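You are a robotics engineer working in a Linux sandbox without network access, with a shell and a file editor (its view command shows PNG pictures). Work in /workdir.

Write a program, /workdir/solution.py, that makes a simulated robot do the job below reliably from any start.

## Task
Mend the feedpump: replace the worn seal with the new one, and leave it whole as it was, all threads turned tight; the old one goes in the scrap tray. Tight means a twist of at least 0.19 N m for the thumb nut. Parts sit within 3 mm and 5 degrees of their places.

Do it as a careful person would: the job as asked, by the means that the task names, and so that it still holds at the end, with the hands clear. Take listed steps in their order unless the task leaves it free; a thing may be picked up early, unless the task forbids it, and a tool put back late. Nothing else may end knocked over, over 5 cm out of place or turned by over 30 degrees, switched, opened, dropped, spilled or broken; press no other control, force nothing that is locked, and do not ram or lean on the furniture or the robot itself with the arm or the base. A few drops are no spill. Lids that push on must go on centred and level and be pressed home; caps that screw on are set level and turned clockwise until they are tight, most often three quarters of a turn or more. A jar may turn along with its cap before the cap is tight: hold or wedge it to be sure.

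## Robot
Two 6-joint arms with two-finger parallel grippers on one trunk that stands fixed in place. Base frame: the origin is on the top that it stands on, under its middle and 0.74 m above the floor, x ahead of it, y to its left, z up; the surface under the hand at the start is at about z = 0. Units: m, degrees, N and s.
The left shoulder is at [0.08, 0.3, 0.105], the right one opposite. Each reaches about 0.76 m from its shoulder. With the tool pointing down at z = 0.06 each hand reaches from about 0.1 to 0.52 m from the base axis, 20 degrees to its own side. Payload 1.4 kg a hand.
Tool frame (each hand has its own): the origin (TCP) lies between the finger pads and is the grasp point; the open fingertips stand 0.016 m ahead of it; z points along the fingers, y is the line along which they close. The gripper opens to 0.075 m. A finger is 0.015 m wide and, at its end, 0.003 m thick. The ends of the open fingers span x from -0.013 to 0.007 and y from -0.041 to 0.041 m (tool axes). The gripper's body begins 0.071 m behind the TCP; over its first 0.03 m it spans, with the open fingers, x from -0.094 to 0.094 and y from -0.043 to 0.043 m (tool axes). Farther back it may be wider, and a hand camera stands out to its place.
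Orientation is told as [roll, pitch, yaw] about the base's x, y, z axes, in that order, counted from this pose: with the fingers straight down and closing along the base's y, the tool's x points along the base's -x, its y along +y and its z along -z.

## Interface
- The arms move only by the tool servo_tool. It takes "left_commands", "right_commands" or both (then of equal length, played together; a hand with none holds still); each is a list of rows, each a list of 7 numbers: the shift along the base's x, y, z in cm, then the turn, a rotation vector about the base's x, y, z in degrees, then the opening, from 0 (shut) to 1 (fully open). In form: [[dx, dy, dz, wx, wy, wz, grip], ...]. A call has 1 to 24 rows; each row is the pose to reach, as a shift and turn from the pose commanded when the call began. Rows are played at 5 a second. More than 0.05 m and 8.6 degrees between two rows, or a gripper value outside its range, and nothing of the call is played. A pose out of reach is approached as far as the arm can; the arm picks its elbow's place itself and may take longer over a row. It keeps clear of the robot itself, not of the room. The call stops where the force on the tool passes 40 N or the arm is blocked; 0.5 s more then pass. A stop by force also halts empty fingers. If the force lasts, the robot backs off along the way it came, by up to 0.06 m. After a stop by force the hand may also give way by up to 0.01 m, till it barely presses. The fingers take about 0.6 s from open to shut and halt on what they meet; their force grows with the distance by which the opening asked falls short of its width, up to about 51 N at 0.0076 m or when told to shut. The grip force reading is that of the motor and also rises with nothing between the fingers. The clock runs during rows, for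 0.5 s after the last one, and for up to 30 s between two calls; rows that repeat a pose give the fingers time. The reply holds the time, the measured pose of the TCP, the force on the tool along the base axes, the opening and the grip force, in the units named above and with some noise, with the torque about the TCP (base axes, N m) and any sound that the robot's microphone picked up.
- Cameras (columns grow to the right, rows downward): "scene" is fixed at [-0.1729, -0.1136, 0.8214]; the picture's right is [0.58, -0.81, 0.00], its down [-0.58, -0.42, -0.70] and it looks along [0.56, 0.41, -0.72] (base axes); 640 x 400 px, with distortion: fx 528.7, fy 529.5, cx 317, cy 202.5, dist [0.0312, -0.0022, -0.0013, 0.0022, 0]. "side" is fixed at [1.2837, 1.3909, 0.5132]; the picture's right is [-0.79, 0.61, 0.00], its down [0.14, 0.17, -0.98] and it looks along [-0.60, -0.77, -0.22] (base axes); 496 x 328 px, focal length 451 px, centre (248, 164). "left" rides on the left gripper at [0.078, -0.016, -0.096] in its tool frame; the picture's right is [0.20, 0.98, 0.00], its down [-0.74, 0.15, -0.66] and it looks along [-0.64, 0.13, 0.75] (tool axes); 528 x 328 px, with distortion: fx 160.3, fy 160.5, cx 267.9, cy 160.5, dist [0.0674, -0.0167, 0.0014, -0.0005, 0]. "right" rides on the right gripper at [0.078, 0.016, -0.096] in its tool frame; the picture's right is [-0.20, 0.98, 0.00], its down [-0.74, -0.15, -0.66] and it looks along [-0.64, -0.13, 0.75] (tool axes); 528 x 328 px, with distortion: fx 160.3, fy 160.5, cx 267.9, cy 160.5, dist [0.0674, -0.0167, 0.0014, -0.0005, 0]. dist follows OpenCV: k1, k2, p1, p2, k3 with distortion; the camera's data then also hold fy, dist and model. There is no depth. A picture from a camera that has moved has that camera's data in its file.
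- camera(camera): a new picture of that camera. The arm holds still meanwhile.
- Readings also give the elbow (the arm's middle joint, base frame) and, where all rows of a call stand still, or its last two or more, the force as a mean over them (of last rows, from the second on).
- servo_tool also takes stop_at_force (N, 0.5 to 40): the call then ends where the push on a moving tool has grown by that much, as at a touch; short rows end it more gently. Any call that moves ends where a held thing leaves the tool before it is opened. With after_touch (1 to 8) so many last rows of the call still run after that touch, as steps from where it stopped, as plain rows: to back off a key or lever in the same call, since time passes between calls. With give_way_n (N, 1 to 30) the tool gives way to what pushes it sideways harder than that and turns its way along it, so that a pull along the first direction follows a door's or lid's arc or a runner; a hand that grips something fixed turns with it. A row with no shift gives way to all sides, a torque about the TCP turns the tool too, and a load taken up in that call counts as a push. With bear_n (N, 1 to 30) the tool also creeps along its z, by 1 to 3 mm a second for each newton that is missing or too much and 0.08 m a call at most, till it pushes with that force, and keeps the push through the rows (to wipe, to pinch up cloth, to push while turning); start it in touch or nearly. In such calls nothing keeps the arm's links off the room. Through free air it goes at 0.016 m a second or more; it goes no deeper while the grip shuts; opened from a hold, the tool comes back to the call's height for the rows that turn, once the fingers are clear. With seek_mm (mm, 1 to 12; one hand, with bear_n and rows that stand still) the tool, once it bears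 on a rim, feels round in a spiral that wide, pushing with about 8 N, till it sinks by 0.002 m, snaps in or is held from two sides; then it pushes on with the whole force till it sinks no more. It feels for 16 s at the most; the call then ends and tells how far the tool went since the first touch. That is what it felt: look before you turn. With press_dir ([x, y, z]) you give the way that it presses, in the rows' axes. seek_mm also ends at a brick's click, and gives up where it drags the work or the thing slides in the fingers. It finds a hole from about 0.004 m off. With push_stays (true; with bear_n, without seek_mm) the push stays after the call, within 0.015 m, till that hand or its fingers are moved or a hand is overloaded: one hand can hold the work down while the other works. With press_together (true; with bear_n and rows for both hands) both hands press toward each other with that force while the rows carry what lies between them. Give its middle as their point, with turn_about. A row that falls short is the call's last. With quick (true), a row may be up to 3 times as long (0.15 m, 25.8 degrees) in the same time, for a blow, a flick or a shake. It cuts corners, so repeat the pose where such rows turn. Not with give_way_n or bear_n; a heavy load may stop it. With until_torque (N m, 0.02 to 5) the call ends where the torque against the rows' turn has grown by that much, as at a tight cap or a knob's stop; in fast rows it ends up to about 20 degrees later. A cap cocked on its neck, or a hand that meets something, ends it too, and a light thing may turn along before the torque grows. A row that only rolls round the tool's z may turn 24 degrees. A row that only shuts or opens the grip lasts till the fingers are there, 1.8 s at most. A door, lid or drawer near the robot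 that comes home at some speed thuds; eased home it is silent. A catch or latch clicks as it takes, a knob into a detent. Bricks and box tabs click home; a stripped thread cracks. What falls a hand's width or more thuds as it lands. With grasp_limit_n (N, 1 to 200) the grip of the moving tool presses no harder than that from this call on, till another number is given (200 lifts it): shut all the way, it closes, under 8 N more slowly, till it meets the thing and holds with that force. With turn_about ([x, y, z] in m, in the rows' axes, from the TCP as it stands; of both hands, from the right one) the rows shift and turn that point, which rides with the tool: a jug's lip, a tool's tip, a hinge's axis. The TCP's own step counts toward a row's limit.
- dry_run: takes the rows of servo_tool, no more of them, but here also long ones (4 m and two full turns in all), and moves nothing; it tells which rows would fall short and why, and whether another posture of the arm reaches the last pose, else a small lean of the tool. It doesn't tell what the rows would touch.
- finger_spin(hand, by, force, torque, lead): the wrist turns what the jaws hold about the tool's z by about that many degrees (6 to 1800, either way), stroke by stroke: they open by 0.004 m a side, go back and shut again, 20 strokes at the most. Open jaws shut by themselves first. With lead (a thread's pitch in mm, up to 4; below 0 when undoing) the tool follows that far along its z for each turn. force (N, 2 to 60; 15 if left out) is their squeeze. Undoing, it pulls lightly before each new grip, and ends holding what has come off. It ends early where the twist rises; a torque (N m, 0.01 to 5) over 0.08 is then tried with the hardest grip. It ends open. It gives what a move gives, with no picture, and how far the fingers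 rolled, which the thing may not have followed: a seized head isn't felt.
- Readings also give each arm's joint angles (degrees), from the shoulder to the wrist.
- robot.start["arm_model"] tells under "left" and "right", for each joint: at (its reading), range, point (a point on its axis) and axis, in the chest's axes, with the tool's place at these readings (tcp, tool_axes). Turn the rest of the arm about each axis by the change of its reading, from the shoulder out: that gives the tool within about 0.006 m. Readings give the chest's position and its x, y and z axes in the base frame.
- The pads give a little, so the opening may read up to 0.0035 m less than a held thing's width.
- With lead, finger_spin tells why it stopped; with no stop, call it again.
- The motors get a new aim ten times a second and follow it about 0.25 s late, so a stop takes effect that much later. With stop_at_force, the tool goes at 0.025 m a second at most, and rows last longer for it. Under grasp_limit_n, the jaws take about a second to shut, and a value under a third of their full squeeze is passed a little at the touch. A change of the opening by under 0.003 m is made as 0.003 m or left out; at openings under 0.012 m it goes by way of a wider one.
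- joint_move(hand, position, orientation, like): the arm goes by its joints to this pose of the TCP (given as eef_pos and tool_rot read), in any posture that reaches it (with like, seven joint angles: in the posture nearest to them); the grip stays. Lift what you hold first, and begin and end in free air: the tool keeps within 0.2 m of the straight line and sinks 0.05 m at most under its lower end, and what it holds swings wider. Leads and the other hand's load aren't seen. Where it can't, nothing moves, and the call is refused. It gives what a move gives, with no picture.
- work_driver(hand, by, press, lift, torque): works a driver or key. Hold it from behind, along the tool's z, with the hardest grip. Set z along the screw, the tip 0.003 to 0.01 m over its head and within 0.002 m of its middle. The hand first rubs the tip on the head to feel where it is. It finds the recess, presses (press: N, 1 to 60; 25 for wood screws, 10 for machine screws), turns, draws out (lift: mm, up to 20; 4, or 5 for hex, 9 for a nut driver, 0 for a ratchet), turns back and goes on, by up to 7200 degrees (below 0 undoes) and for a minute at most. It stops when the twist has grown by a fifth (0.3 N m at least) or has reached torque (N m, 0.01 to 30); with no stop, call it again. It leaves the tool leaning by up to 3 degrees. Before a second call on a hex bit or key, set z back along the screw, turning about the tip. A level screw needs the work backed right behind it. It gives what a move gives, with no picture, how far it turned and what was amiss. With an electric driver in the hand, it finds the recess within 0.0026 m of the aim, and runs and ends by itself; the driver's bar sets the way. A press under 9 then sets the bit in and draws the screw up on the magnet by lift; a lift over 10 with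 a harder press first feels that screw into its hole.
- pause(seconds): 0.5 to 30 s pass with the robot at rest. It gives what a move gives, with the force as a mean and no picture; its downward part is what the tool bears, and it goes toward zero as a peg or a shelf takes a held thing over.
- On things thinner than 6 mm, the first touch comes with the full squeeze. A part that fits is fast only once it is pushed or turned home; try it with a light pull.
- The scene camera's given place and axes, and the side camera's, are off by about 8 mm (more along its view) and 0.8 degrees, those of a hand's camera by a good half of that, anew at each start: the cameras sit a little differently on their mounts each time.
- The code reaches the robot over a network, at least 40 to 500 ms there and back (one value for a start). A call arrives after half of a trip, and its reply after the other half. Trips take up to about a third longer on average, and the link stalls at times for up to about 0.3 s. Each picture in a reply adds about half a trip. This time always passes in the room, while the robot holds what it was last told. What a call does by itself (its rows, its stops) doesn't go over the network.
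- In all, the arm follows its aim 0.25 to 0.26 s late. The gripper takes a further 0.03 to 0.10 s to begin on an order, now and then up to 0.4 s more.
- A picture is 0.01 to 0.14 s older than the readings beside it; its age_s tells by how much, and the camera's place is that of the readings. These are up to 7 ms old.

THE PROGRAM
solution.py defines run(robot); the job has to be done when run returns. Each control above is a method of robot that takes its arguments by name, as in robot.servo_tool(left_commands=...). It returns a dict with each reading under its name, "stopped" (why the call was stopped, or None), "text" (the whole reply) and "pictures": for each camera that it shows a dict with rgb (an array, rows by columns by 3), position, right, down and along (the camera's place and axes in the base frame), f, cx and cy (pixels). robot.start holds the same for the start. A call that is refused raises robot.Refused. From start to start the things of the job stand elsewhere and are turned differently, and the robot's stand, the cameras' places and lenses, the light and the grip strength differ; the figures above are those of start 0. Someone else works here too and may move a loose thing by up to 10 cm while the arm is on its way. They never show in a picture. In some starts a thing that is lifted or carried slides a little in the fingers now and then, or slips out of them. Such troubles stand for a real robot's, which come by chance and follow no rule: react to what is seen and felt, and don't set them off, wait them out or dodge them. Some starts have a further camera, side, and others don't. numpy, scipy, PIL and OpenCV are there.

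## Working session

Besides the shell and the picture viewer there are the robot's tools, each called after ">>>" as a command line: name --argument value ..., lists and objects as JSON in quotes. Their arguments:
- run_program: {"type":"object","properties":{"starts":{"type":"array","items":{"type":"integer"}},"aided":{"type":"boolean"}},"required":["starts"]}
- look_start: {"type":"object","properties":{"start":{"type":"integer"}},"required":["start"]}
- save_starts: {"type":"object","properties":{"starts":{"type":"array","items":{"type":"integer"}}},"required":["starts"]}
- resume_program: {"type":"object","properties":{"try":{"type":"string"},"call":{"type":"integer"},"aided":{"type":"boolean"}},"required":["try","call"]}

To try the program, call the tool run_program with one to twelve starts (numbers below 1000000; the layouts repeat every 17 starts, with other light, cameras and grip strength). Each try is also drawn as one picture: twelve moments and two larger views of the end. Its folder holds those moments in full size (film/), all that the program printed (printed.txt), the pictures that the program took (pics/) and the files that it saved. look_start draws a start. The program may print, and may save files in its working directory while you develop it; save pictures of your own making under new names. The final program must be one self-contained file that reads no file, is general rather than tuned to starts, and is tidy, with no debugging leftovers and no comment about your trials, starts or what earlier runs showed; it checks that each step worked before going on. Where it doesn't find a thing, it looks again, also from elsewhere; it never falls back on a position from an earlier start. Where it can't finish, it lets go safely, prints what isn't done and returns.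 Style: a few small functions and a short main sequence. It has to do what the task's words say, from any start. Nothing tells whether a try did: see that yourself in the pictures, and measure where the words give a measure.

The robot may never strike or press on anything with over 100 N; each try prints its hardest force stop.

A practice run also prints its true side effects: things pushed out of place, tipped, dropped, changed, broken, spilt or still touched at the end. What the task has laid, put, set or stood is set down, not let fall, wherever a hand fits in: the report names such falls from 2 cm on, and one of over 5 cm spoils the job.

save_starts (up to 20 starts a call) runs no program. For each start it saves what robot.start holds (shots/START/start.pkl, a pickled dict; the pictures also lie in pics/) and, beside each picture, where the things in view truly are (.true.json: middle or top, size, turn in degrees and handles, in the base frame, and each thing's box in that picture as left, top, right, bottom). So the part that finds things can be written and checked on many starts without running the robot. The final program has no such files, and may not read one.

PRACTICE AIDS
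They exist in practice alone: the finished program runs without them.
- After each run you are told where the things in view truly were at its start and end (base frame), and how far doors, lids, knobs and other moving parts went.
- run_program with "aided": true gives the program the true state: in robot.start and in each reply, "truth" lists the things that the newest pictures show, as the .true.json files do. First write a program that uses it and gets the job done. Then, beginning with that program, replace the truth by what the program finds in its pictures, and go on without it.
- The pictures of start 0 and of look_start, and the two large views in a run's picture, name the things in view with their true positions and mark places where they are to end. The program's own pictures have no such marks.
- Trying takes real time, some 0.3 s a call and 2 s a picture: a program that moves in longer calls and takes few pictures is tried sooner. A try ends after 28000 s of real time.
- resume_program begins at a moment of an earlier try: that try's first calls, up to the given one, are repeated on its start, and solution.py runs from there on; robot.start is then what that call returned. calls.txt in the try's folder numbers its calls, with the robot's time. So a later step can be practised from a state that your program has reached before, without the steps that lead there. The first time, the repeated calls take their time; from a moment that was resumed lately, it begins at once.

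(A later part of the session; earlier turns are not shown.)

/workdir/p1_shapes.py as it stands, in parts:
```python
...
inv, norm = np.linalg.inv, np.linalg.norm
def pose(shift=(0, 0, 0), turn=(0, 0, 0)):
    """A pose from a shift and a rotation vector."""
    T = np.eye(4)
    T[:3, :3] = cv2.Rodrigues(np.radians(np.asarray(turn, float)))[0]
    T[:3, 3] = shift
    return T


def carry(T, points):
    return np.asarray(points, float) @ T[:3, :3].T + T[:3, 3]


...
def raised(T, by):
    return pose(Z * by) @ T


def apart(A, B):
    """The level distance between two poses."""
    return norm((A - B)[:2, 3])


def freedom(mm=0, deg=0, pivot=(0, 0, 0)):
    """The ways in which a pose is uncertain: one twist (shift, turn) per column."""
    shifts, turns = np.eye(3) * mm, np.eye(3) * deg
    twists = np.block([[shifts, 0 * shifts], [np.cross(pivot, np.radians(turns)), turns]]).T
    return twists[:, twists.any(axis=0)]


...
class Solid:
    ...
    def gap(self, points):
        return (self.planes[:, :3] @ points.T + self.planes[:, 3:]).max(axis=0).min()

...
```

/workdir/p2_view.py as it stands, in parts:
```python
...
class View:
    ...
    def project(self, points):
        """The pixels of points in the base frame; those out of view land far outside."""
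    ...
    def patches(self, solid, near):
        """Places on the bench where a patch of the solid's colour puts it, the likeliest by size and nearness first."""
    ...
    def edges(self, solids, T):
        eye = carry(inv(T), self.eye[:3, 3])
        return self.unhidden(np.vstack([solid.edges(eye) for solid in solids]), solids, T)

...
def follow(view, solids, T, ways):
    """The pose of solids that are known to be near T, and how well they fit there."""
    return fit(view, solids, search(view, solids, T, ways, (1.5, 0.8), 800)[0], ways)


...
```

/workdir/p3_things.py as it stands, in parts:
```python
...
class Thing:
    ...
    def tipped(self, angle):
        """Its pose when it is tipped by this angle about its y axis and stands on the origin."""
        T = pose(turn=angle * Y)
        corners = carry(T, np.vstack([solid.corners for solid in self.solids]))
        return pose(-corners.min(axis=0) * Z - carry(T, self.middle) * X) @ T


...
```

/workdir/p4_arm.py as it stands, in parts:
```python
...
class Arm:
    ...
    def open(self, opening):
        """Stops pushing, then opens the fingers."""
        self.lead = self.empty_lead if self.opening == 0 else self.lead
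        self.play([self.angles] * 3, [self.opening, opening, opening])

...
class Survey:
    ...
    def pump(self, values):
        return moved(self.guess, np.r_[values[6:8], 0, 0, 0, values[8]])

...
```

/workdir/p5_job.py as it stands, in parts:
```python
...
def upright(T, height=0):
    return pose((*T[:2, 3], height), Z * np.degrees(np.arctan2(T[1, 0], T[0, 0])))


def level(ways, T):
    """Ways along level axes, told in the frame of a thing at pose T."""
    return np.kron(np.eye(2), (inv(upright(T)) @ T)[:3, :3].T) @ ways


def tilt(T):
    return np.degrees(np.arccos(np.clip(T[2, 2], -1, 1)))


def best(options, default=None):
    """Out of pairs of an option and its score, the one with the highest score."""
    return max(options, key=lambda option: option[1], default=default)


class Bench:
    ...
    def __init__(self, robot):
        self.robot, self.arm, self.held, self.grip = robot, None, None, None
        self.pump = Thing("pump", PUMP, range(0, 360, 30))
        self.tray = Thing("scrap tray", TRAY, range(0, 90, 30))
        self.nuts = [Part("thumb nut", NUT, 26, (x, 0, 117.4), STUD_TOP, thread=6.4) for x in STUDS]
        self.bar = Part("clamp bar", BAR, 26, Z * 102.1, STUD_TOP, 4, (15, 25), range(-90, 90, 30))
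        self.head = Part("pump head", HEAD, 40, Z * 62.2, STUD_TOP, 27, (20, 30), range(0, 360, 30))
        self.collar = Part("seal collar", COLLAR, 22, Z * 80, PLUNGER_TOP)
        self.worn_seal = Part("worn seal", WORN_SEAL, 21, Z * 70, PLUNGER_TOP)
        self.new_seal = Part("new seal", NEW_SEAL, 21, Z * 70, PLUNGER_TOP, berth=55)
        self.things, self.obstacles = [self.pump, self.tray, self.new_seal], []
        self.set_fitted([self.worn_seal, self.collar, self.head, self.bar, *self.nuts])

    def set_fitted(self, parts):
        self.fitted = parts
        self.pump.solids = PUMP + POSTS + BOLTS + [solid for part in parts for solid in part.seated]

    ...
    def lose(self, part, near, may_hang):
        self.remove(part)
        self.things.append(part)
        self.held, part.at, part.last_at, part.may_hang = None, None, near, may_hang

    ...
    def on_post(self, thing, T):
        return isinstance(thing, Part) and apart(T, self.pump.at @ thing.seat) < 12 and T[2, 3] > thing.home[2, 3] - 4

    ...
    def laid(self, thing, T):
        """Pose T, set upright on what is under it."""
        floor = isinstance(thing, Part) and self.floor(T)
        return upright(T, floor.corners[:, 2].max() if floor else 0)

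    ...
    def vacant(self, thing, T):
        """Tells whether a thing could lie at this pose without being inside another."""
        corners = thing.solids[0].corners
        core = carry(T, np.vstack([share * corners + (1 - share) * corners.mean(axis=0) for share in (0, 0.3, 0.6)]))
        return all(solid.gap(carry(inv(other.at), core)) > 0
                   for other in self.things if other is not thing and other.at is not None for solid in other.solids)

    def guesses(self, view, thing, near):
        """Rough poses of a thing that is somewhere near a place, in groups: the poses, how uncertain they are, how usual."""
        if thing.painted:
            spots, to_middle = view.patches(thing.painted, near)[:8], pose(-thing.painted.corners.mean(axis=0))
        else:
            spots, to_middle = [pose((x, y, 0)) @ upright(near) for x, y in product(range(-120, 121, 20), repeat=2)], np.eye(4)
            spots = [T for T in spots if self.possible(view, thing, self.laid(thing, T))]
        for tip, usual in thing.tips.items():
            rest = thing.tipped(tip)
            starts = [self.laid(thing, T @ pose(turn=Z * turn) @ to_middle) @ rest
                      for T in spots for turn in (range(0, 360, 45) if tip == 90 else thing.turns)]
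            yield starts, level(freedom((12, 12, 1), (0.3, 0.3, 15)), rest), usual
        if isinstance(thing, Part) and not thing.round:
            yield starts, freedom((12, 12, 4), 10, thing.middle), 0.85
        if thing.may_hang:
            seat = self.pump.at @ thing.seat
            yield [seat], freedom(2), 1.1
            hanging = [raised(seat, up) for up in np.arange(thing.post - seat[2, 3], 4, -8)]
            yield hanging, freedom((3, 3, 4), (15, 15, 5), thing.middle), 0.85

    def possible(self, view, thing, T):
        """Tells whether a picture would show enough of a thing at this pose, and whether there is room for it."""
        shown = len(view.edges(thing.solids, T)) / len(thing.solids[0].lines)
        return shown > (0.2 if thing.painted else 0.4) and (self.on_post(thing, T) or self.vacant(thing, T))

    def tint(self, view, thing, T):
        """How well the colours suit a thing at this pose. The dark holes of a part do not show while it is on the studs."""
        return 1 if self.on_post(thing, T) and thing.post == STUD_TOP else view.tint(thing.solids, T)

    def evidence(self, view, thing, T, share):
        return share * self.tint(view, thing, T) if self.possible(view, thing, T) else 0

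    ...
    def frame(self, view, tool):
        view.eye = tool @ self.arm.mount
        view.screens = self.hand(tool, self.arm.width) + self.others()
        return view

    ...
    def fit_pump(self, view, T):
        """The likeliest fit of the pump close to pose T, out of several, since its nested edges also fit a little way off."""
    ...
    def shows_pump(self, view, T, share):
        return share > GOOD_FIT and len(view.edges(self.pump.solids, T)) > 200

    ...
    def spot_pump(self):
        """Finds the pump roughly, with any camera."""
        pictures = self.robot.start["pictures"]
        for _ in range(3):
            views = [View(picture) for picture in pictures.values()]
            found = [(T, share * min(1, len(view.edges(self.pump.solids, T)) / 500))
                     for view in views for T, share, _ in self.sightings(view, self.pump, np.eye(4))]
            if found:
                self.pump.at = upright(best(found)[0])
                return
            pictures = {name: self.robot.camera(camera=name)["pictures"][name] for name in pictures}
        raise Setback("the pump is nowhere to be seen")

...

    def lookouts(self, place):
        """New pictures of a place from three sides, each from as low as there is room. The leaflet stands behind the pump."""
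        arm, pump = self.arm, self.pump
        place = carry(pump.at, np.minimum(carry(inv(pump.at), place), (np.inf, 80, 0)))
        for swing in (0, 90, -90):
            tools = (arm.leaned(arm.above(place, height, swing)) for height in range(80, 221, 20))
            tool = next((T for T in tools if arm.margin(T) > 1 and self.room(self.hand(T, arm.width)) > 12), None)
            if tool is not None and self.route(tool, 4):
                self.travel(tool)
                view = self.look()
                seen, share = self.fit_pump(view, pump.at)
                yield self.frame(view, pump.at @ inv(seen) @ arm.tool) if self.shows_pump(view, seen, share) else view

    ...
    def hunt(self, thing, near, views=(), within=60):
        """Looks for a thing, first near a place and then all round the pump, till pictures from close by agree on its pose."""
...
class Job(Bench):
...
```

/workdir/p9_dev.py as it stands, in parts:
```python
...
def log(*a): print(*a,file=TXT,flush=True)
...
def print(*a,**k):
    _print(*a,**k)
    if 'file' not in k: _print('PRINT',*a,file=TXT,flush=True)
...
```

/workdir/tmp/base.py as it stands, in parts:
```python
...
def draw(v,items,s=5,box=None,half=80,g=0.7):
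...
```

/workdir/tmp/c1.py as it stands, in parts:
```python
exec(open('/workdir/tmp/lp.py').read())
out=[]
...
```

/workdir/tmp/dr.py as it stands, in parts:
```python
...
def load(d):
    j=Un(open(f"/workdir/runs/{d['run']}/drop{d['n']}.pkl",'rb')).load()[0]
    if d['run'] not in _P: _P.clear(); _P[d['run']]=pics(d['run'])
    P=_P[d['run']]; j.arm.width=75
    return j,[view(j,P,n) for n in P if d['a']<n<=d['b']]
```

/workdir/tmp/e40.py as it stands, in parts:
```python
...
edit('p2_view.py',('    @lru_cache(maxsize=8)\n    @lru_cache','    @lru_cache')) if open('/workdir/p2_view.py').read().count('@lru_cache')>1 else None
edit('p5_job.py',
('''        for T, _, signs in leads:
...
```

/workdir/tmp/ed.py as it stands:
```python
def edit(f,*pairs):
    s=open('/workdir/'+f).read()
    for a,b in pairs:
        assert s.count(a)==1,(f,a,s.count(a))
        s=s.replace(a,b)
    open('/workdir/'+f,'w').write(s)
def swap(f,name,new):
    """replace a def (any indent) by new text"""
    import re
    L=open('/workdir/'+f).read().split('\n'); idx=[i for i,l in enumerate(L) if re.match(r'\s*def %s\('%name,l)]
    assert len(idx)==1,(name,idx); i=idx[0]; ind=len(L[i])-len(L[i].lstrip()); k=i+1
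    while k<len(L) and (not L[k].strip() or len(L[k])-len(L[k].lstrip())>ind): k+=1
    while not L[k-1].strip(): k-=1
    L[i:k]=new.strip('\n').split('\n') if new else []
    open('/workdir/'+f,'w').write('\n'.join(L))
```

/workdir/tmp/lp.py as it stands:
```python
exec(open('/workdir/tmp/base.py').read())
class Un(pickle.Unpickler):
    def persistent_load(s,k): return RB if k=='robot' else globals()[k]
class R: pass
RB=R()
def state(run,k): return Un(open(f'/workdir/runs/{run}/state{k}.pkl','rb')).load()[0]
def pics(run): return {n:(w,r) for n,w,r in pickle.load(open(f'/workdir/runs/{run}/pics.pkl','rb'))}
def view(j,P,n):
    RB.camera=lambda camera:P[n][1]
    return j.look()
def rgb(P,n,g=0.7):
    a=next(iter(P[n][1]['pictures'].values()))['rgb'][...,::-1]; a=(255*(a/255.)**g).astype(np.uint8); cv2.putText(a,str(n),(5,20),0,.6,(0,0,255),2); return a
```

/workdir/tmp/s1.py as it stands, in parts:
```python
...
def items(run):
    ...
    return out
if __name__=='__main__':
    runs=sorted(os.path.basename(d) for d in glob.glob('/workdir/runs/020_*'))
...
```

```bash
cd /workdir/tmp && cat > R.py <<'EOF'
import sys,re,glob,numpy as np
V=lambda s:np.array([float(x) for x in s.split()])
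for f in sorted(glob.glob(f'/workdir/runs/{sys.argv[1]}_start*/log.txt')):
    cur=None; tr={}
    for l in open(f):
        if l.startswith('==== cycle'): cur=l.split()[2:]; name=' '.join(cur[1:3]); ev=[]; inj=False; before=None
        if 'TRUTH' in l:
            for t in l.split('TRUTH ')[1].split('; '):
                n=t[:t.index(' [')]; new=[V(x) for x in re.findall(r'\[(.*?)\]',t)]
                if cur and inj and n==name:
                    for u in new:
                        if all(np.abs(u-o)[[0,1,2,4]].max()>4 for o in tr.get(n,[])) and (not ev or ev[-1][0]!='H'or 1): ev.append('(%.0f,%.0f,%.0f t%.0f)'%tuple(u[[0,1,2,4]]))
                tr[n]=new
        if l.startswith('INJECT'): inj=True
        if cur and '. hunt' in l:
            a,b=[V(x) for x in re.findall(r'\[(.*?)\]',l)]; R=np.radians(b); ev.append('H[%.0f,%.0f t%.0f]'%(a[0],a[1],np.degrees(np.arccos(np.cos(R[0])*np.cos(R[1])))))
        if cur and l.startswith('PRINT') and 'injected' not in l: ev.append('!'+l.split(': ',1)[1].strip().replace('the fingers ','').replace('stopped in row','')[:14])
        if l.startswith('RESULT'):
            w=l.split()
            if 'FAIL' in l or len(sys.argv)>2: print(f.split('/')[-2][9:],w[1],cur[3],w[-4],'%s-%s'%(w[-2],w[-1]),' '.join(ev)[:int(sys.argv[2]) if len(sys.argv)>2 else 330])
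            cur=None
EOF
python3 R.py 029 260; python3 -c "
import json
for t in json.load(open('/workdir/shots/0/pics/000_scene.true.json'))['things']:
    if 'leaf' in t['name']: print(t)"
```

```text
17 1 A ok 46-95 H[-143,-45 t0] H[-140,-45 t0]
17 2 A ok 95-134 H[-143,-46 t0]
17 3 B ok 134-207 (-129,-92,7 t180) H[-130,-90 t180] (-146,-71,7 t0) H[-147,-72 t0] (-141,-47,7 t0)
17 4 B FAIL 207-296 (-940,476,13 t90) H[149,245 t0] !something is i !something is i !something is i !something is i ! 3 (left hand)
18 1 B FAIL 48-107 (757,-1276,-727 t90) (762,-1283,-727 t90) H[-6,106 t180] !find no way to !find no way to !find no way to !find no way to !find no way to
18 2 A ok 139-235 (-69,-117,7 t180) H[-69,-116 t180] (-39,-145,13 t90) H[-46,-149 t90] (-44,-140,7 t0) H[-44,-141 t0]
18 3 B ok 235-274 (-44,-76,7 t0) H[-45,-76 t0] (-42,-137,7 t0)
18 4 B ok 274-314 (-50,-66,8 t12) H[-50,-68 t0] (-42,-139,7 t0)
18 5 B ok 314-359 (-44,-54,15 t0) H[-45,-54 t0] (-43,-141,7 t0)
19 1 A FAIL 49-218 (-65,-122,7 t180) H[-66,-120 t180] (-42,-146,13 t90) H[-40,-143 t180] H[-98,-81 t180] !missed the thu !missed the thu !missed the thu !missed the thu !missed the thu
20 1 A ok 49-82 (-36,-134,7 t0) H[-34,-133 t0] (-42,-139,7 t0)
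20 2 A ok 82-116 H[-42,-140 t0]
20 3 B ok 116-221 (114,-78,7 t180) H[114,-78 t180] (-40,-144,13 t90) H[-44,-149 t90] (-52,-158,7 t0) H[-51,-157 t0] (-41,-137,7 t0)
20 4 B FAIL 221-277 (36,-233,7 t180) H[37,-221 t180] !the hand finds !a pose is out  !the hand finds !the hand finds !the hand finds
21 1 B FAIL 49-124 (-441,-352,-733 t0) H[-106,297 t90] H[-105,320 t180] !something is i !something is i !something is i !something is i !something is i
21 2 A ok 157-192 H[-142,-41 t0]
21 3 B ok 192-259 (-79,-6,15 t0) H[-79,-6 t0] (-154,-52,7 t0) H[-153,-52 t0] (-141,-42,7 t0)
21 4 A ok 259-295 (-125,-26,7 t0) H[-127,-26 t0] (-141,-44,7 t0)
21 5 B ok 295-381 (-74,86,7 t0) H[-73,87 t0] ! 9 (left hand) (-114,36,7 t0) H[-113,38 t0] (-144,-44,7 t0)
23 1 A ok 46-85 H[-146,-36 t0]
23 2 B ok 85-146 (11,4,118 t0) H[13,4 t4] (-142,-40,7 t0) H[-140,-41 t0]
23 3 B FAIL 146-215 (-28,-0,130 t0) H[-5,107 t180] ! 2 (left hand) !something is i !something is i ! 1 (left hand) !find no way to
23 4 B ok 249-314 H[-142,-45 t0] !missed the thu !did not get do !missed the thu
23 5 A ok 314-356 (-126,-37,7 t0) (-127,-36,20 t0) H[-128,-42 t0] (-141,-42,7 t0) (-141,-42,20 t0)
23 6 A ok 356-400 (-136,-36,7 t0) (-136,-36,20 t0) H[-137,-43 t0] (-139,-52,20 t0) (-139,-51,7 t0)
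23 7 B FAIL 400-778 (-69,-11,15 t0) (-71,-13,28 t0) H[-69,-10 t0] H[-69,-10 t0] H[-70,-10 t0] H[-69,-10 t0] H[-69,-10 t0] H[-72,-18 t0] H[-74,-12 t0] !find no way to H[-72,-18 t0] H[-72,-17 t0] H[-72,-17 t0] H[-68,-10 t0] H[-70,-10 t0] H[-69,-10 t0] !find no way to H[-75,-12 t0] 
25 1 B FAIL 46-131 (-705,329,7 t0) H[-5,101 t180] H[-3,93 t180] !find no way to !find no way to !find no way to !find no way to !find no way to
25 2 B ok 161-449 (-173,-23,13 t90) H[-176,-23 t0] H[-177,-19 t0] H[-184,-13 t180] H[-169,-22 t90] H[-184,-16 t0] H[-201,47 t90] H[-173,-30 t180] H[-182,-18 t180] H[-173,-30 t90] (-130,-62,7 t0) H[-132,-65 t0] (-140,-37,7 t0)
26 1 A ok 47-90 (-148,-37,7 t0) H[-143,-36 t0] (-144,-40,7 t0)
26 2 A ok 90-132 H[-142,-43 t0]
26 3 B ok 132-266 (5,1,118 t0) H[1,105 t180] H[2,97 t180] ! 1 (left hand) ! 1 (left hand) H[4,0 t1] (-145,-42,7 t0) H[-140,-40 t0]
26 4 A ok 266-307 H[-141,-35 t0]
26 5 B ok 343-392 (-48,-81,7 t0) H[-49,-81 t0] (-46,-144,7 t0)
26 6 B FAIL 392-778 (-44,-144,7 t180) H[-42,-142 t180] H[-45,-144 t180] H[-41,-142 t180] H[-44,-143 t180] !missed the thu H[-26,-133 t180] H[-31,-137 t180] (-30,-139,7 t180) H[-27,-139 t180] H[-28,-136 t180] H[-27,-133 t180] !the thumb nut  (-36,-144,7 t180) H[-33,-142 t180] (-47
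27 1 A ok 46-82 H[-148,-38 t0]
27 2 B FAIL 82-221 (-4,6,121 t28) H[-34,144 t180] H[-5,181 t180] H[-52,239 t180] H[-68,294 t180] H[-78,357 t180] !something is i ! 3 (left hand) !something is i !something is i !something is i
29 1 A ok 46-83 H[-145,-36 t0]
29 2 A ok 83-192 (-111,-22,13 t90) H[-118,-15 t90] H[-109,-26 t90] (-129,-54,7 t0) H[-128,-53 t0] (-145,-36,7 t0)
29 3 A ok 192-228 H[-143,-37 t0]
29 4 B FAIL 228-276 (2,4,118 t0) H[-8,99 t180] !find no way to !find no way to !find no way to !find no way to !find no way to
29 5 B FAIL 309-375 (-130,-6,7 t180) H[-129,-6 t180] (-151,-42,13 t90) H[-153,-43 t0] (-145,-40,13 t90)
31 1 A ok 48-84 H[-142,-39 t0]
31 2 B ok 84-153 (-234,-60,7 t180) H[-232,-58 t180] (-167,-52,7 t0) H[-166,-54 t0] (-144,-40,7 t0)
31 3 B FAIL 153-224 (-1337,-224,13 t90) (-1345,-225,13 t90) H[4,101 t180] !missed the thu !the thumb nut  H[2,98 t180] !find no way to !find no way to !find no way to
31 4 A ok 257-418 (-123,11,7 t180) H[-122,10 t180] (-154,-38,13 t90) H[-152,-41 t180] H[-150,-36 t90] (-157,-50,7 t0) H[-156,-50 t0] (-143,-40,7 t0)
31 5 B FAIL 418-489 (-80,1,15 t0) H[13,120 t180] H[2,99 t180] !find no way to !find no way to !find no way to !find no way to !find no way to
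32 1 A ok 49-89 (-144,-36,7 t0) H[-144,-37 t0]
32 2 B ok 89-188 (91,199,7 t180) H[90,197 t180] H[89,198 t180] (-131,-4,7 t0) H[-132,-3 t0] (-141,-36,7 t0)
32 3 A ok 188-232 H[-144,-36 t0]
32 4 A FAIL 232-396 (-83,-98,13 t90) H[6,106 t180] H[4,99 t180] H[-10,99 t180] H[-8,82 t180] !find no way to !find no way to !find no way to !find no way to !find no way to
{'name': 'leaflet', 'centre': [0.572, -0.001, 0.133], 'size': [0.42, 0.193, 0.265], 'yaw': -152.0, 'tilt': 0, 'foot_top_z': [0.0, 0.265], 'box': [429, 78, 588, 353]}
```

```bash
cd /workdir/tmp && cat > c2.py <<'EOF'
exec(open('/workdir/tmp/lp.py').read())
def cyc(run,k,kind='fail'): return Un(open(f'/workdir/runs/{run}/{kind}{k}.pkl','rb')).load()[0]
def views(j,P,a,b):
    out=[]
    for n in sorted(P):
        if a<=n<=b and 'lookouts' in P[n][0]:
            j.arm.width=38; j.arm.bias=np.zeros(6); v=view(j,P,n); seen,share=j.fit_pump(v,j.pump.at)
            if j.shows_pump(v,seen,share): j.frame(v,j.pump.at@inv(seen)@j.arm.tool)
            v.n=n; out.append(v)
    return out
if __name__=='__main__' and len(sys.argv)==1:
  rows=[]
  for run,k,a,b in (('029_start29',4,228,276),('029_start31',5,418,450),('029_start32',4,232,270)):
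    j=cyc(run,k); P=pics(run); nut=next(p for p in j.nuts if p in j.things and p.at is not None and (inv(j.pump.at)@p.at)[1,3]>60); at=nut.at; nut.at=None
    r=[]
    for v in views(j,P,a,b):
        T,share=follow(v,nut.solids,at,freedom(2,1.5,nut.middle)); e=j.evidence(v,nut,T,share)
        if e>0.2: r.append((e,v,T))
    r=sorted(r,key=lambda o:-o[0])[:4]; print(run,[(v.n,round(e,2)) for e,v,T in r])
    im=[draw(v,[(v.edges(nut.solids,T),T),(v.edges(j.pump.solids,j.pump.at),j.pump.at)],s=4,half=45,box=v.project(T[:3,3])) for e,v,T in r]
    rows.append(np.hstack(im+[im[0]*0]*(4-len(im))))
  cv2.imwrite('o.png',np.vstack(rows))
EOF
python3 c2.py
```

```text
029_start29 [(254, 0.87), (252, 0.71), (268, 0.38)]
029_start31 [(446, 0.93)]
029_start32 []Traceback (most recent call last):
  File "/workdir/tmp/c2.py", line 21, in <module>
    rows.append(np.hstack(im+[im[0]*0]*(4-len(im))))
                              ~~^^^
IndexError: list index out of range
```

View /workdir/tmp/o.png

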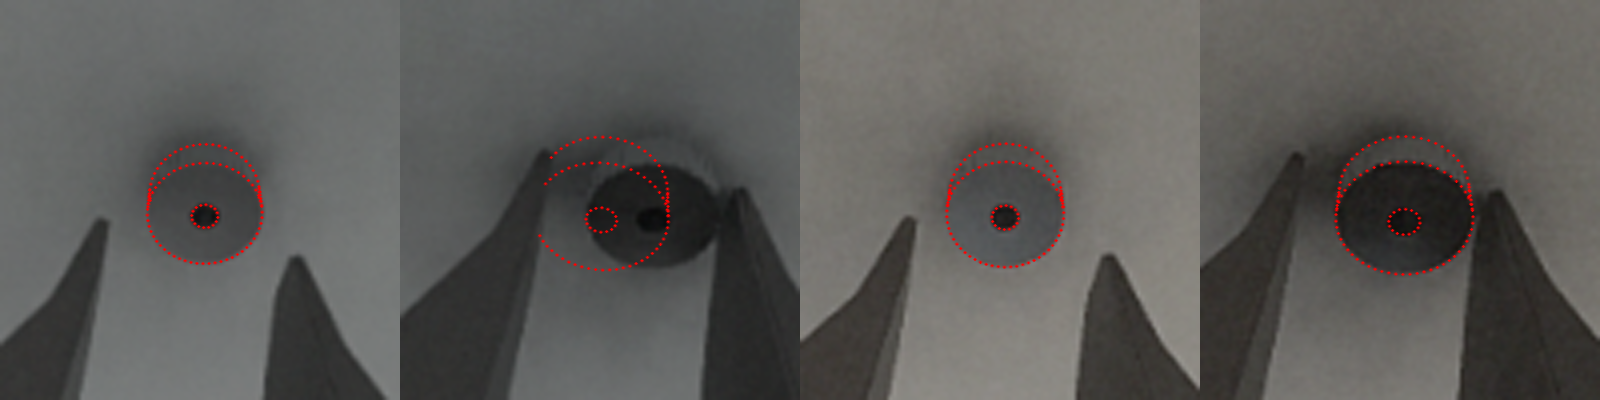

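```bash
cd /workdir/tmp && sed -i "s/,('029_start32',4,232,270)):/):/" c2.py && python3 c2.py
```

```text
029_start29 [(254, 0.87), (252, 0.71), (268, 0.38)]
029_start31 [(446, 0.93)]
```

View /workdir/tmp/o.png

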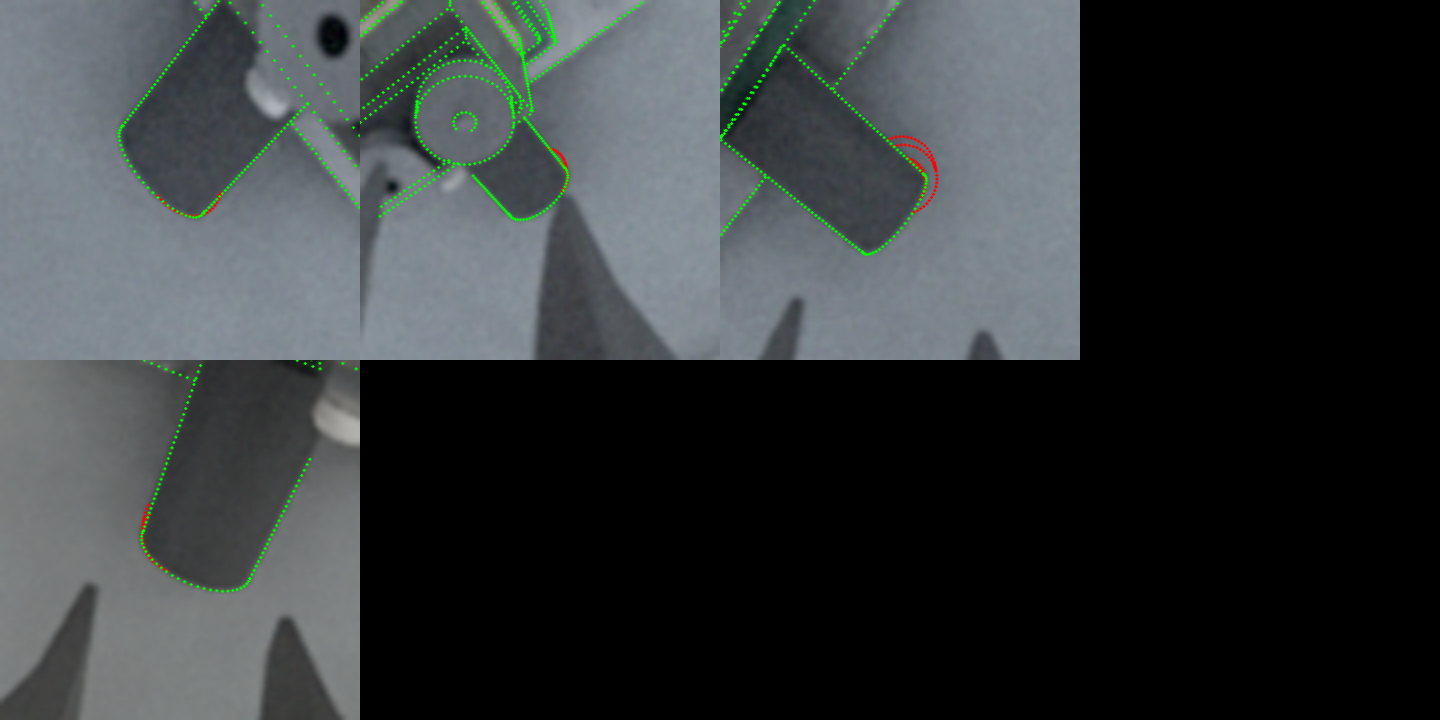

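```bash
cd /workdir/tmp && cat > hs.py <<'EOF'
# offline set of hunts: (job, part, near, views, truth)
exec(open('/workdir/tmp/lp.py').read())
import re
V=lambda s:np.array([float(x) for x in s.split()])
def hunts(batch):
    out=[]
    for f in sorted(glob.glob(f'/workdir/runs/{batch}_start*/log.txt')):
        run=f.split('/')[-2]; cur=None; tr={}; ns=[]; k=0; near=None; moved_=None
        for l in open(f):
            if l.startswith('==== cycle'): w=l.split(); cur=int(w[2]); name=' '.join(w[3:5]); k=0; ns=[]
            if 'TRUTH' in l:
                for t in l.split('TRUTH ')[1].split('; '):
                    n=t[:t.index(' [')]; new=[V(x) for x in re.findall(r'\[(.*?)\]',t)]
                    if cur and n==name:
                        for u in new:
                            if all(np.abs(u-o)[[0,1,2,4]].max()>2 for o in tr.get(n,[])): moved_=u
                    tr[n]=new
            if l.startswith('INJECT'): near=V(re.findall(r'\[(.*?)\]',l)[0]); moved_=None
            if '. free_spot' in l: near=V(re.findall(r'\[(.*?)\]',l)[0])
            if cur and ' PIC ' in l and 'lookouts' in l: ns.append(int(l.split()[0]))
            if cur and ('. hunt' in l or 'nowhere to be seen' in l) and ns:
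                k+=1
                if moved_ is not None: out.append(dict(run=run,cycle=cur,k=k,name=name,ns=ns,near=near,truth=moved_,key='%s.%d.%d'%(run[9:],cur,k)))
                ns=[]
                if '. hunt' in l: near=V(re.findall(r'\[(.*?)\]',l)[0])
    return out
def rebuild(j0):
    RB.start=None; j=Job(RB); j.arm=j0.arm; j.pump.at=j0.pump.at; j.tray.at=j0.tray.at; j.obstacles=[o for o in j0.obstacles if o.name not in('thumb nut','clamp bar','pump head','seal collar')]
    A=lambda q:[*q.nuts,q.bar,q.head,q.collar,q.worn_seal,q.new_seal]; M=dict(zip(A(j0),A(j)))
    for o,p in M.items(): p.at=o.at
    j.things=[j.pump,j.tray]+[M[o] for o in j0.things if o in M]+[o for o in j0.things if o.name=='leaflet']; j.set_fitted([M[o] for o in j0.fitted]); return j
_P={}
def load(h,most=99):
    if h['run'] not in _P: _P.clear(); _P[h['run']]=pics(h['run'])
    P=_P[h['run']]; j=rebuild(Un(open(f"/workdir/runs/{h['run']}/cycle{h['cycle']}.pkl",'rb')).load()[0])
    part=[p for p in j.things if p.name==h['name']][-1]; near=j.pump.at@pose(h['near'])
    j.lose(part,near,apart(near,j.pump.at@part.seat)<90); vs=[]
    for n in h['ns'][:most]:
        j.arm.width=38; j.arm.bias=np.zeros(6); v=view(j,P,n); seen,share=j.fit_pump(v,j.pump.at)
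        if j.shows_pump(v,seen,share): j.frame(v,j.pump.at@inv(seen)@j.arm.tool)
        v.n=n; vs.append(v)
    return j,part,near,vs
EOF
cat > c3.py <<'EOF'
exec(open('/workdir/tmp/hs.py').read())
H=hunts('029'); print(len(H),[h['key'] for h in H if 80<h['truth'][4]<100 and abs(h['truth'][:2]).max()<400])
rows=[]
for h in H:
    if h['key'] in sys.argv[1:]:
        j,part,near,vs=load(h,4); c=carry(j.pump.at,h['truth'][:3]); print(h['key'],h['truth'],h['ns'])
        im=[draw(v,[(np.zeros((1,3)),pose(c))],s=4,half=40) for v in vs]; rows.append(np.hstack(im+[im[0]*0]*(4-len(im))))
cv2.imwrite('o.png',np.vstack(rows))
EOF
python3 c3.py 19.1.2 25.2.1 29.5.2 32.4.1
```

```text
125 ['18.2.2', '19.1.2', '19.1.3', '20.3.2', '25.2.1', '25.2.2', '25.2.3', '25.2.4', '25.2.5', '25.2.6', '25.2.7', '25.2.8', '25.2.9', '26.6.11', '26.6.12', '26.6.13', '29.2.1', '29.2.2', '29.5.2', '31.4.2', '31.4.3', '32.4.1', '32.4.2', '32.4.3', '32.4.4']
19.1.2 [ -42.4 -145.7   13.   -59.    90. ] [92, 96, 101, 103, 107, 110, 112, 114, 116, 118, 120, 125, 127, 129, 132]
25.2.1 [-173.2  -23.3   13.  -163.    90. ] [182, 184, 186, 188, 190, 192, 194, 198, 202]
29.5.2 [-151.3  -42.4   13.   -31.    90. ] [350, 352, 354, 356, 358, 360]
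32.4.1 [-83. -98.  13. 145.  90.] [248, 250, 252, 254, 256, 258, 260, 262, 264, 268, 270, 273, 277, 279, 283]
```

View /workdir/tmp/o.png

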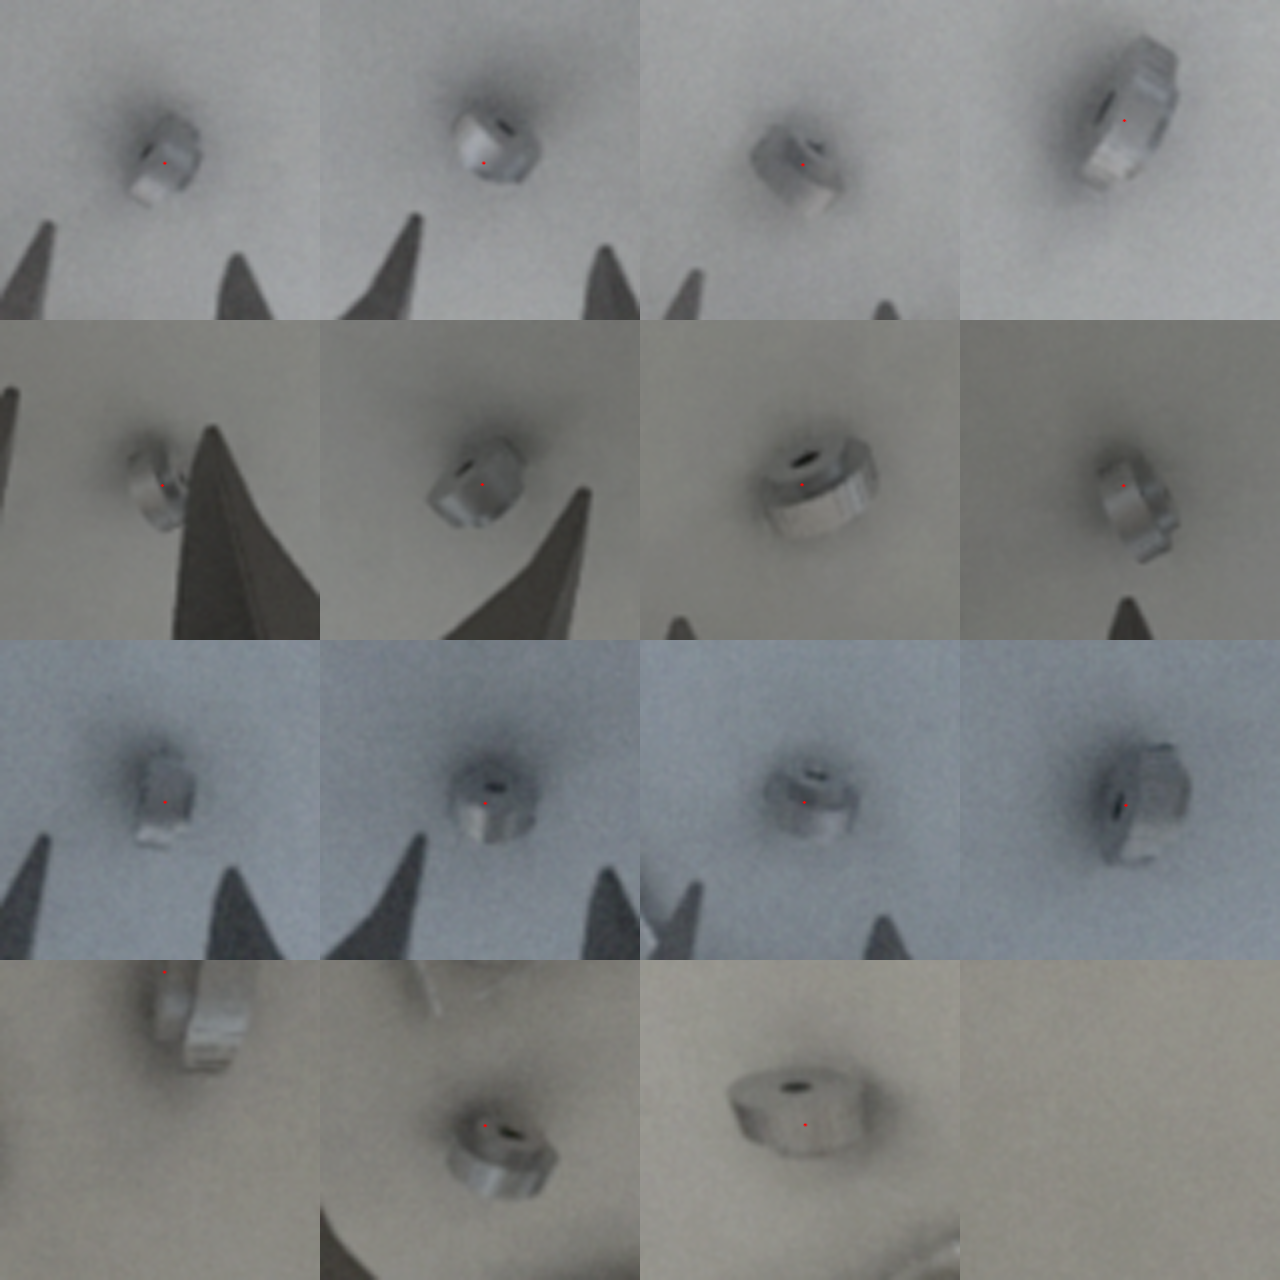

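```bash
cd /workdir/tmp && cat > e42.py <<'EOF'
from ed import *
swap('p5_job.py','possible','''
    def shown(self, view, thing, T):
        """How far a picture would show a thing at this pose, from 0 to 1; 0 also where there is no room for it."""
        edges = len(view.edges(thing.solids, T)) / len(thing.solids[0].lines)
        return min(3 * edges - 0.6, 1) if edges > 0.2 and (self.on_post(thing, T) or self.vacant(thing, T)) else 0
''')
edit('p5_job.py',('if self.possible(view, thing, self.laid(thing, T))]','if self.shown(view, thing, self.laid(thing, T)) > 0.6]'),
('return share * self.tint(view, thing, T) if self.possible(view, thing, T) else 0','return share * self.tint(view, thing, T) * self.shown(view, thing, T)'))
EOF
python3 e42.py; cat > c4.py <<'EOF'
exec(open('/workdir/tmp/hs.py').read())
H=hunts('029')
for h in H:
    if h['key'] in sys.argv[1:]:
        j,part,near,vs=load(h,3); c=carry(j.pump.at,h['truth'][:3]*(1,1,0))
        for tip in (0,90,180):
            res=[]
            for yaw in range(0,360,15) if tip==90 else [0]:
                T=pose(c,Z*yaw)@part.tipped(tip); fs=[follow(v,part.solids,T,freedom(2,1.5,part.middle)) for v in vs]
                res.append((sum(j.evidence(v,part,*f) for v,f in zip(vs,fs)),yaw,[(round(f[1],2),round(float(j.tint(v,part,f[0])),2)) for v,f in zip(vs,fs)]))
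            res.sort(reverse=True); print(h['key'],tip,'%.2f'%res[0][0],res[0][1:], ' '.join('%d:%.2f'%(r[1],r[0]) for r in res[1:5]))
EOF
python3 c4.py 19.1.2 25.2.1 18.2.2 20.3.2 & python3 c4.py 29.5.2 32.4.1 31.4.2 29.2.1; wait
```

```text
29.2.1 0 0.45 (0, [(0.38, 0.33), (0.28, 0.59), (0.33, 0.5)]) 
29.2.1 90 1.35 (0, [(0.49, 1.0), (0.48, 1.0), (0.38, 1.0)]) 30:0.91 15:0.88 195:0.84 210:0.78
29.2.1 180 0.28 (0, [(0.3, 0.27), (0.29, 0.0), (0.2, 1.0)]) 
29.5.2 0 0.97 (0, [(0.26, 1.0), (0.36, 1.0), (0.35, 1.0)]) 
29.5.2 90 1.50 (285, [(0.38, 1.0), (0.63, 1.0), (0.49, 1.0)]) 120:0.81 135:0.78 315:0.77 255:0.76
29.5.2 180 0.73 (0, [(0.23, 1.0), (0.27, 1.0), (0.23, 1.0)]) 
31.4.2 0 0.79 (0, [(0.29, 0.58), (0.21, 1.0), (0.41, 1.0)]) 
31.4.2 90 1.61 (255, [(0.51, 1.0), (0.57, 1.0), (0.53, 1.0)]) 270:0.96 240:0.89 90:0.85 225:0.78
31.4.2 180 0.58 (0, [(0.22, 0.85), (0.14, 1.0), (0.3, 0.83)]) 
32.4.1 0 0.25 (0, [(0.26, 0.37), (0.18, 1.0), (0.24, 0.0)]) 
32.4.1 90 1.25 (135, [(0.24, 1.0), (0.5, 1.0), (0.53, 1.0)]) 120:0.82 180:0.78 150:0.76 165:0.69
32.4.1 180 0.29 (0, [(0.15, 0.53), (0.21, 1.0), (0.23, 0.0)]) 
18.2.2 0 0.98 (0, [(0.43, 0.72), (0.35, 0.85), (0.37, 1.0)]) 
18.2.2 90 2.05 (255, [(0.7, 1.0), (0.7, 1.0), (0.65, 1.0)]) 240:1.13 270:1.10 75:1.08 225:1.08
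18.2.2 180 0.57 (0, [(0.32, 0.16), (0.24, 1.0), (0.28, 1.0)]) 
19.1.2 0 0.56 (0, [(0.35, 0.25), (0.26, 0.98), (0.29, 0.72)]) 
19.1.2 90 1.74 (255, [(0.61, 1.0), (0.61, 1.0), (0.51, 1.0)]) 270:1.09 285:0.99 225:0.95 105:0.87
19.1.2 180 0.63 (0, [(0.29, 0.72), (0.26, 0.99), (0.22, 0.72)]) 
20.3.2 0 0.77 (0, [(0.3, 1.0), (0.33, 1.0), (0.37, 0.4)]) 
20.3.2 90 1.24 (285, [(0.32, 1.0), (0.58, 1.0), (0.34, 1.0)]) 270:1.21 105:1.02 90:0.96 75:0.84
20.3.2 180 0.68 (0, [(0.22, 1.0), (0.24, 1.0), (0.26, 0.83)]) 
25.2.1 0 0.72 (0, [(0.29, 0.51), (0.24, 1.0), (0.33, 1.0)]) 
25.2.1 90 1.40 (330, [(0.27, 1.0), (0.57, 1.0), (0.55, 1.0)]) 315:1.01 345:0.88 165:0.82 240:0.75
25.2.1 180 0.64 (0, [(0.23, 1.0), (0.2, 1.0), (0.21, 1.0)]) 
```

```bash
cd /workdir/tmp && cat > c5.py <<'EOF'
# usage: c5.py batch half [filter-expr] [views]
exec(open('/workdir/tmp/hs.py').read())
if os.environ.get('PATCH'): exec(open(os.environ['PATCH']).read())
H=[h for h in hunts(sys.argv[1]) if abs(h['truth'][:2]).max()<320 and h['truth'][2]>0 and h['k']<4 and not (h['run']=='029_start23' and h['cycle']>3)]
H=[h for h in H if eval(sys.argv[3],dict(h=h,t=h['truth'],k=h['key']))]
half=int(sys.argv[2]); H=H[:len(H)//2] if half==0 else H[len(H)//2:]
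good=0
for h in H:
    j,part,near,vs=load(h,int(sys.argv[4]) if len(sys.argv)>4 else 6); t0=time.time(); R=[]; left=list(vs)
    j.lookouts=lambda p:[left.pop(0) for _ in range(min(3,len(left)))]
    rank=j.rank; j.rank=lambda *a:(R.append(rank(*a)),R[-1])[1]
    try: j.hunt(part,near); found=True
    except Setback: found=False
    T,score=best(R[-1],(near,0)); q=inv(j.pump.at)@T; e=carry(q,Z*part.height/2)-h['truth'][:3]; dt=abs(tilt(q)-h['truth'][4])
    if part.name!='thumb nut' and part.name!='pump head': dt=min(dt,abs(180-tilt(q)-h['truth'][4]))
    ok=norm(e)<(10 if norm(h['truth'][:2])<160 else 18) and dt<15
    wrong=max([s for U,s in R[-1] if norm(carry(inv(j.pump.at)@U,Z*part.height/2)-h['truth'][:3])>20],default=0)
    good+=ok and found
    print(h['key'],h['name'][-4:],h['truth'][[0,1,2,4]].round().astype(int),'OK' if ok and found else 'weak' if ok else 'WRONG' if found else 'none','%.2f other %.2f'%(score,wrong),'' if ok else '%s t%.0f'%(e.round(),tilt(q)),'v%d/%d %.0fs'%(len(vs)-len(left),len(vs),time.time()-t0),flush=True)
print('good',good,'of',len(H))
EOF
cat > C.sh <<'EOF'
python3 c5.py $1 0 "$2" $3 > c5_0.txt 2>&1 & python3 c5.py $1 1 "$2" $3 > c5_1.txt 2>&1; wait; cat c5_0.txt c5_1.txt
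EOF
cat > e43.py <<'EOF'
from ed import *
swap('p5_job.py','guesses','''
    def guesses(self, view, thing, near):
        """Rough poses of a thing that is somewhere near a place, in groups: the poses, how uncertain they are, how usual."""
        if thing.painted:
            spots, to_middle = view.patches(thing.painted, near)[:8], pose(-thing.painted.corners.mean(axis=0))
        else:
            spots, to_middle = [pose((x, y, 0)) @ upright(near) for x, y in product(range(-120, 121, 20), repeat=2)], np.eye(4)
            spots = [T for T in spots if self.shown(view, thing, self.laid(thing, T)) > 0.6]
        for tip, usual in thing.tips.items():
            rest = thing.tipped(tip)
            for group in [spots[:1], spots[1:2], spots[2:]] if tip == 90 else [spots]:
                starts = [self.laid(thing, T @ pose(turn=Z * turn) @ to_middle) @ rest
                          for T in group for turn in (range(0, 360, 30) if tip == 90 else thing.turns)]
                yield starts, level(freedom((12, 12, 1), (0.3, 0.3, 15)), rest), usual
            if thing.may_hang and tip != 90:
                deck = max(solid.corners[:, 2].max() for solid in self.pump.solids if solid.gap(np.array([[-36, 11, solid.corners[:, 2].mean()]])) < 0)
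                yield [self.pump.at @ pose((x, 0, deck)) @ rest for x in range(-30, 31, 10)], freedom((6, 8, 2), 8, thing.middle), 0.9
        if isinstance(thing, Part) and not thing.round:
            yield starts, freedom((12, 12, 4), 10, thing.middle), 0.85
        if thing.may_hang:
            seat = self.pump.at @ thing.seat
            yield [seat], freedom(2), 1.1
            hanging = [raised(seat, up) for up in np.arange(thing.post - seat[2, 3], 4, -8)]
            yield hanging, freedom((3, 3, 4), (15, 15, 5), thing.middle), 0.85
''')
EOF
python3 e43.py; time sh C.sh 029 "t[4]>20 and t[4]<160 or t[2]>12"
```

```text
Still running in the background as job /tmp/bash_jobs.1000/b67aa83373f8 (pid 9896).
```

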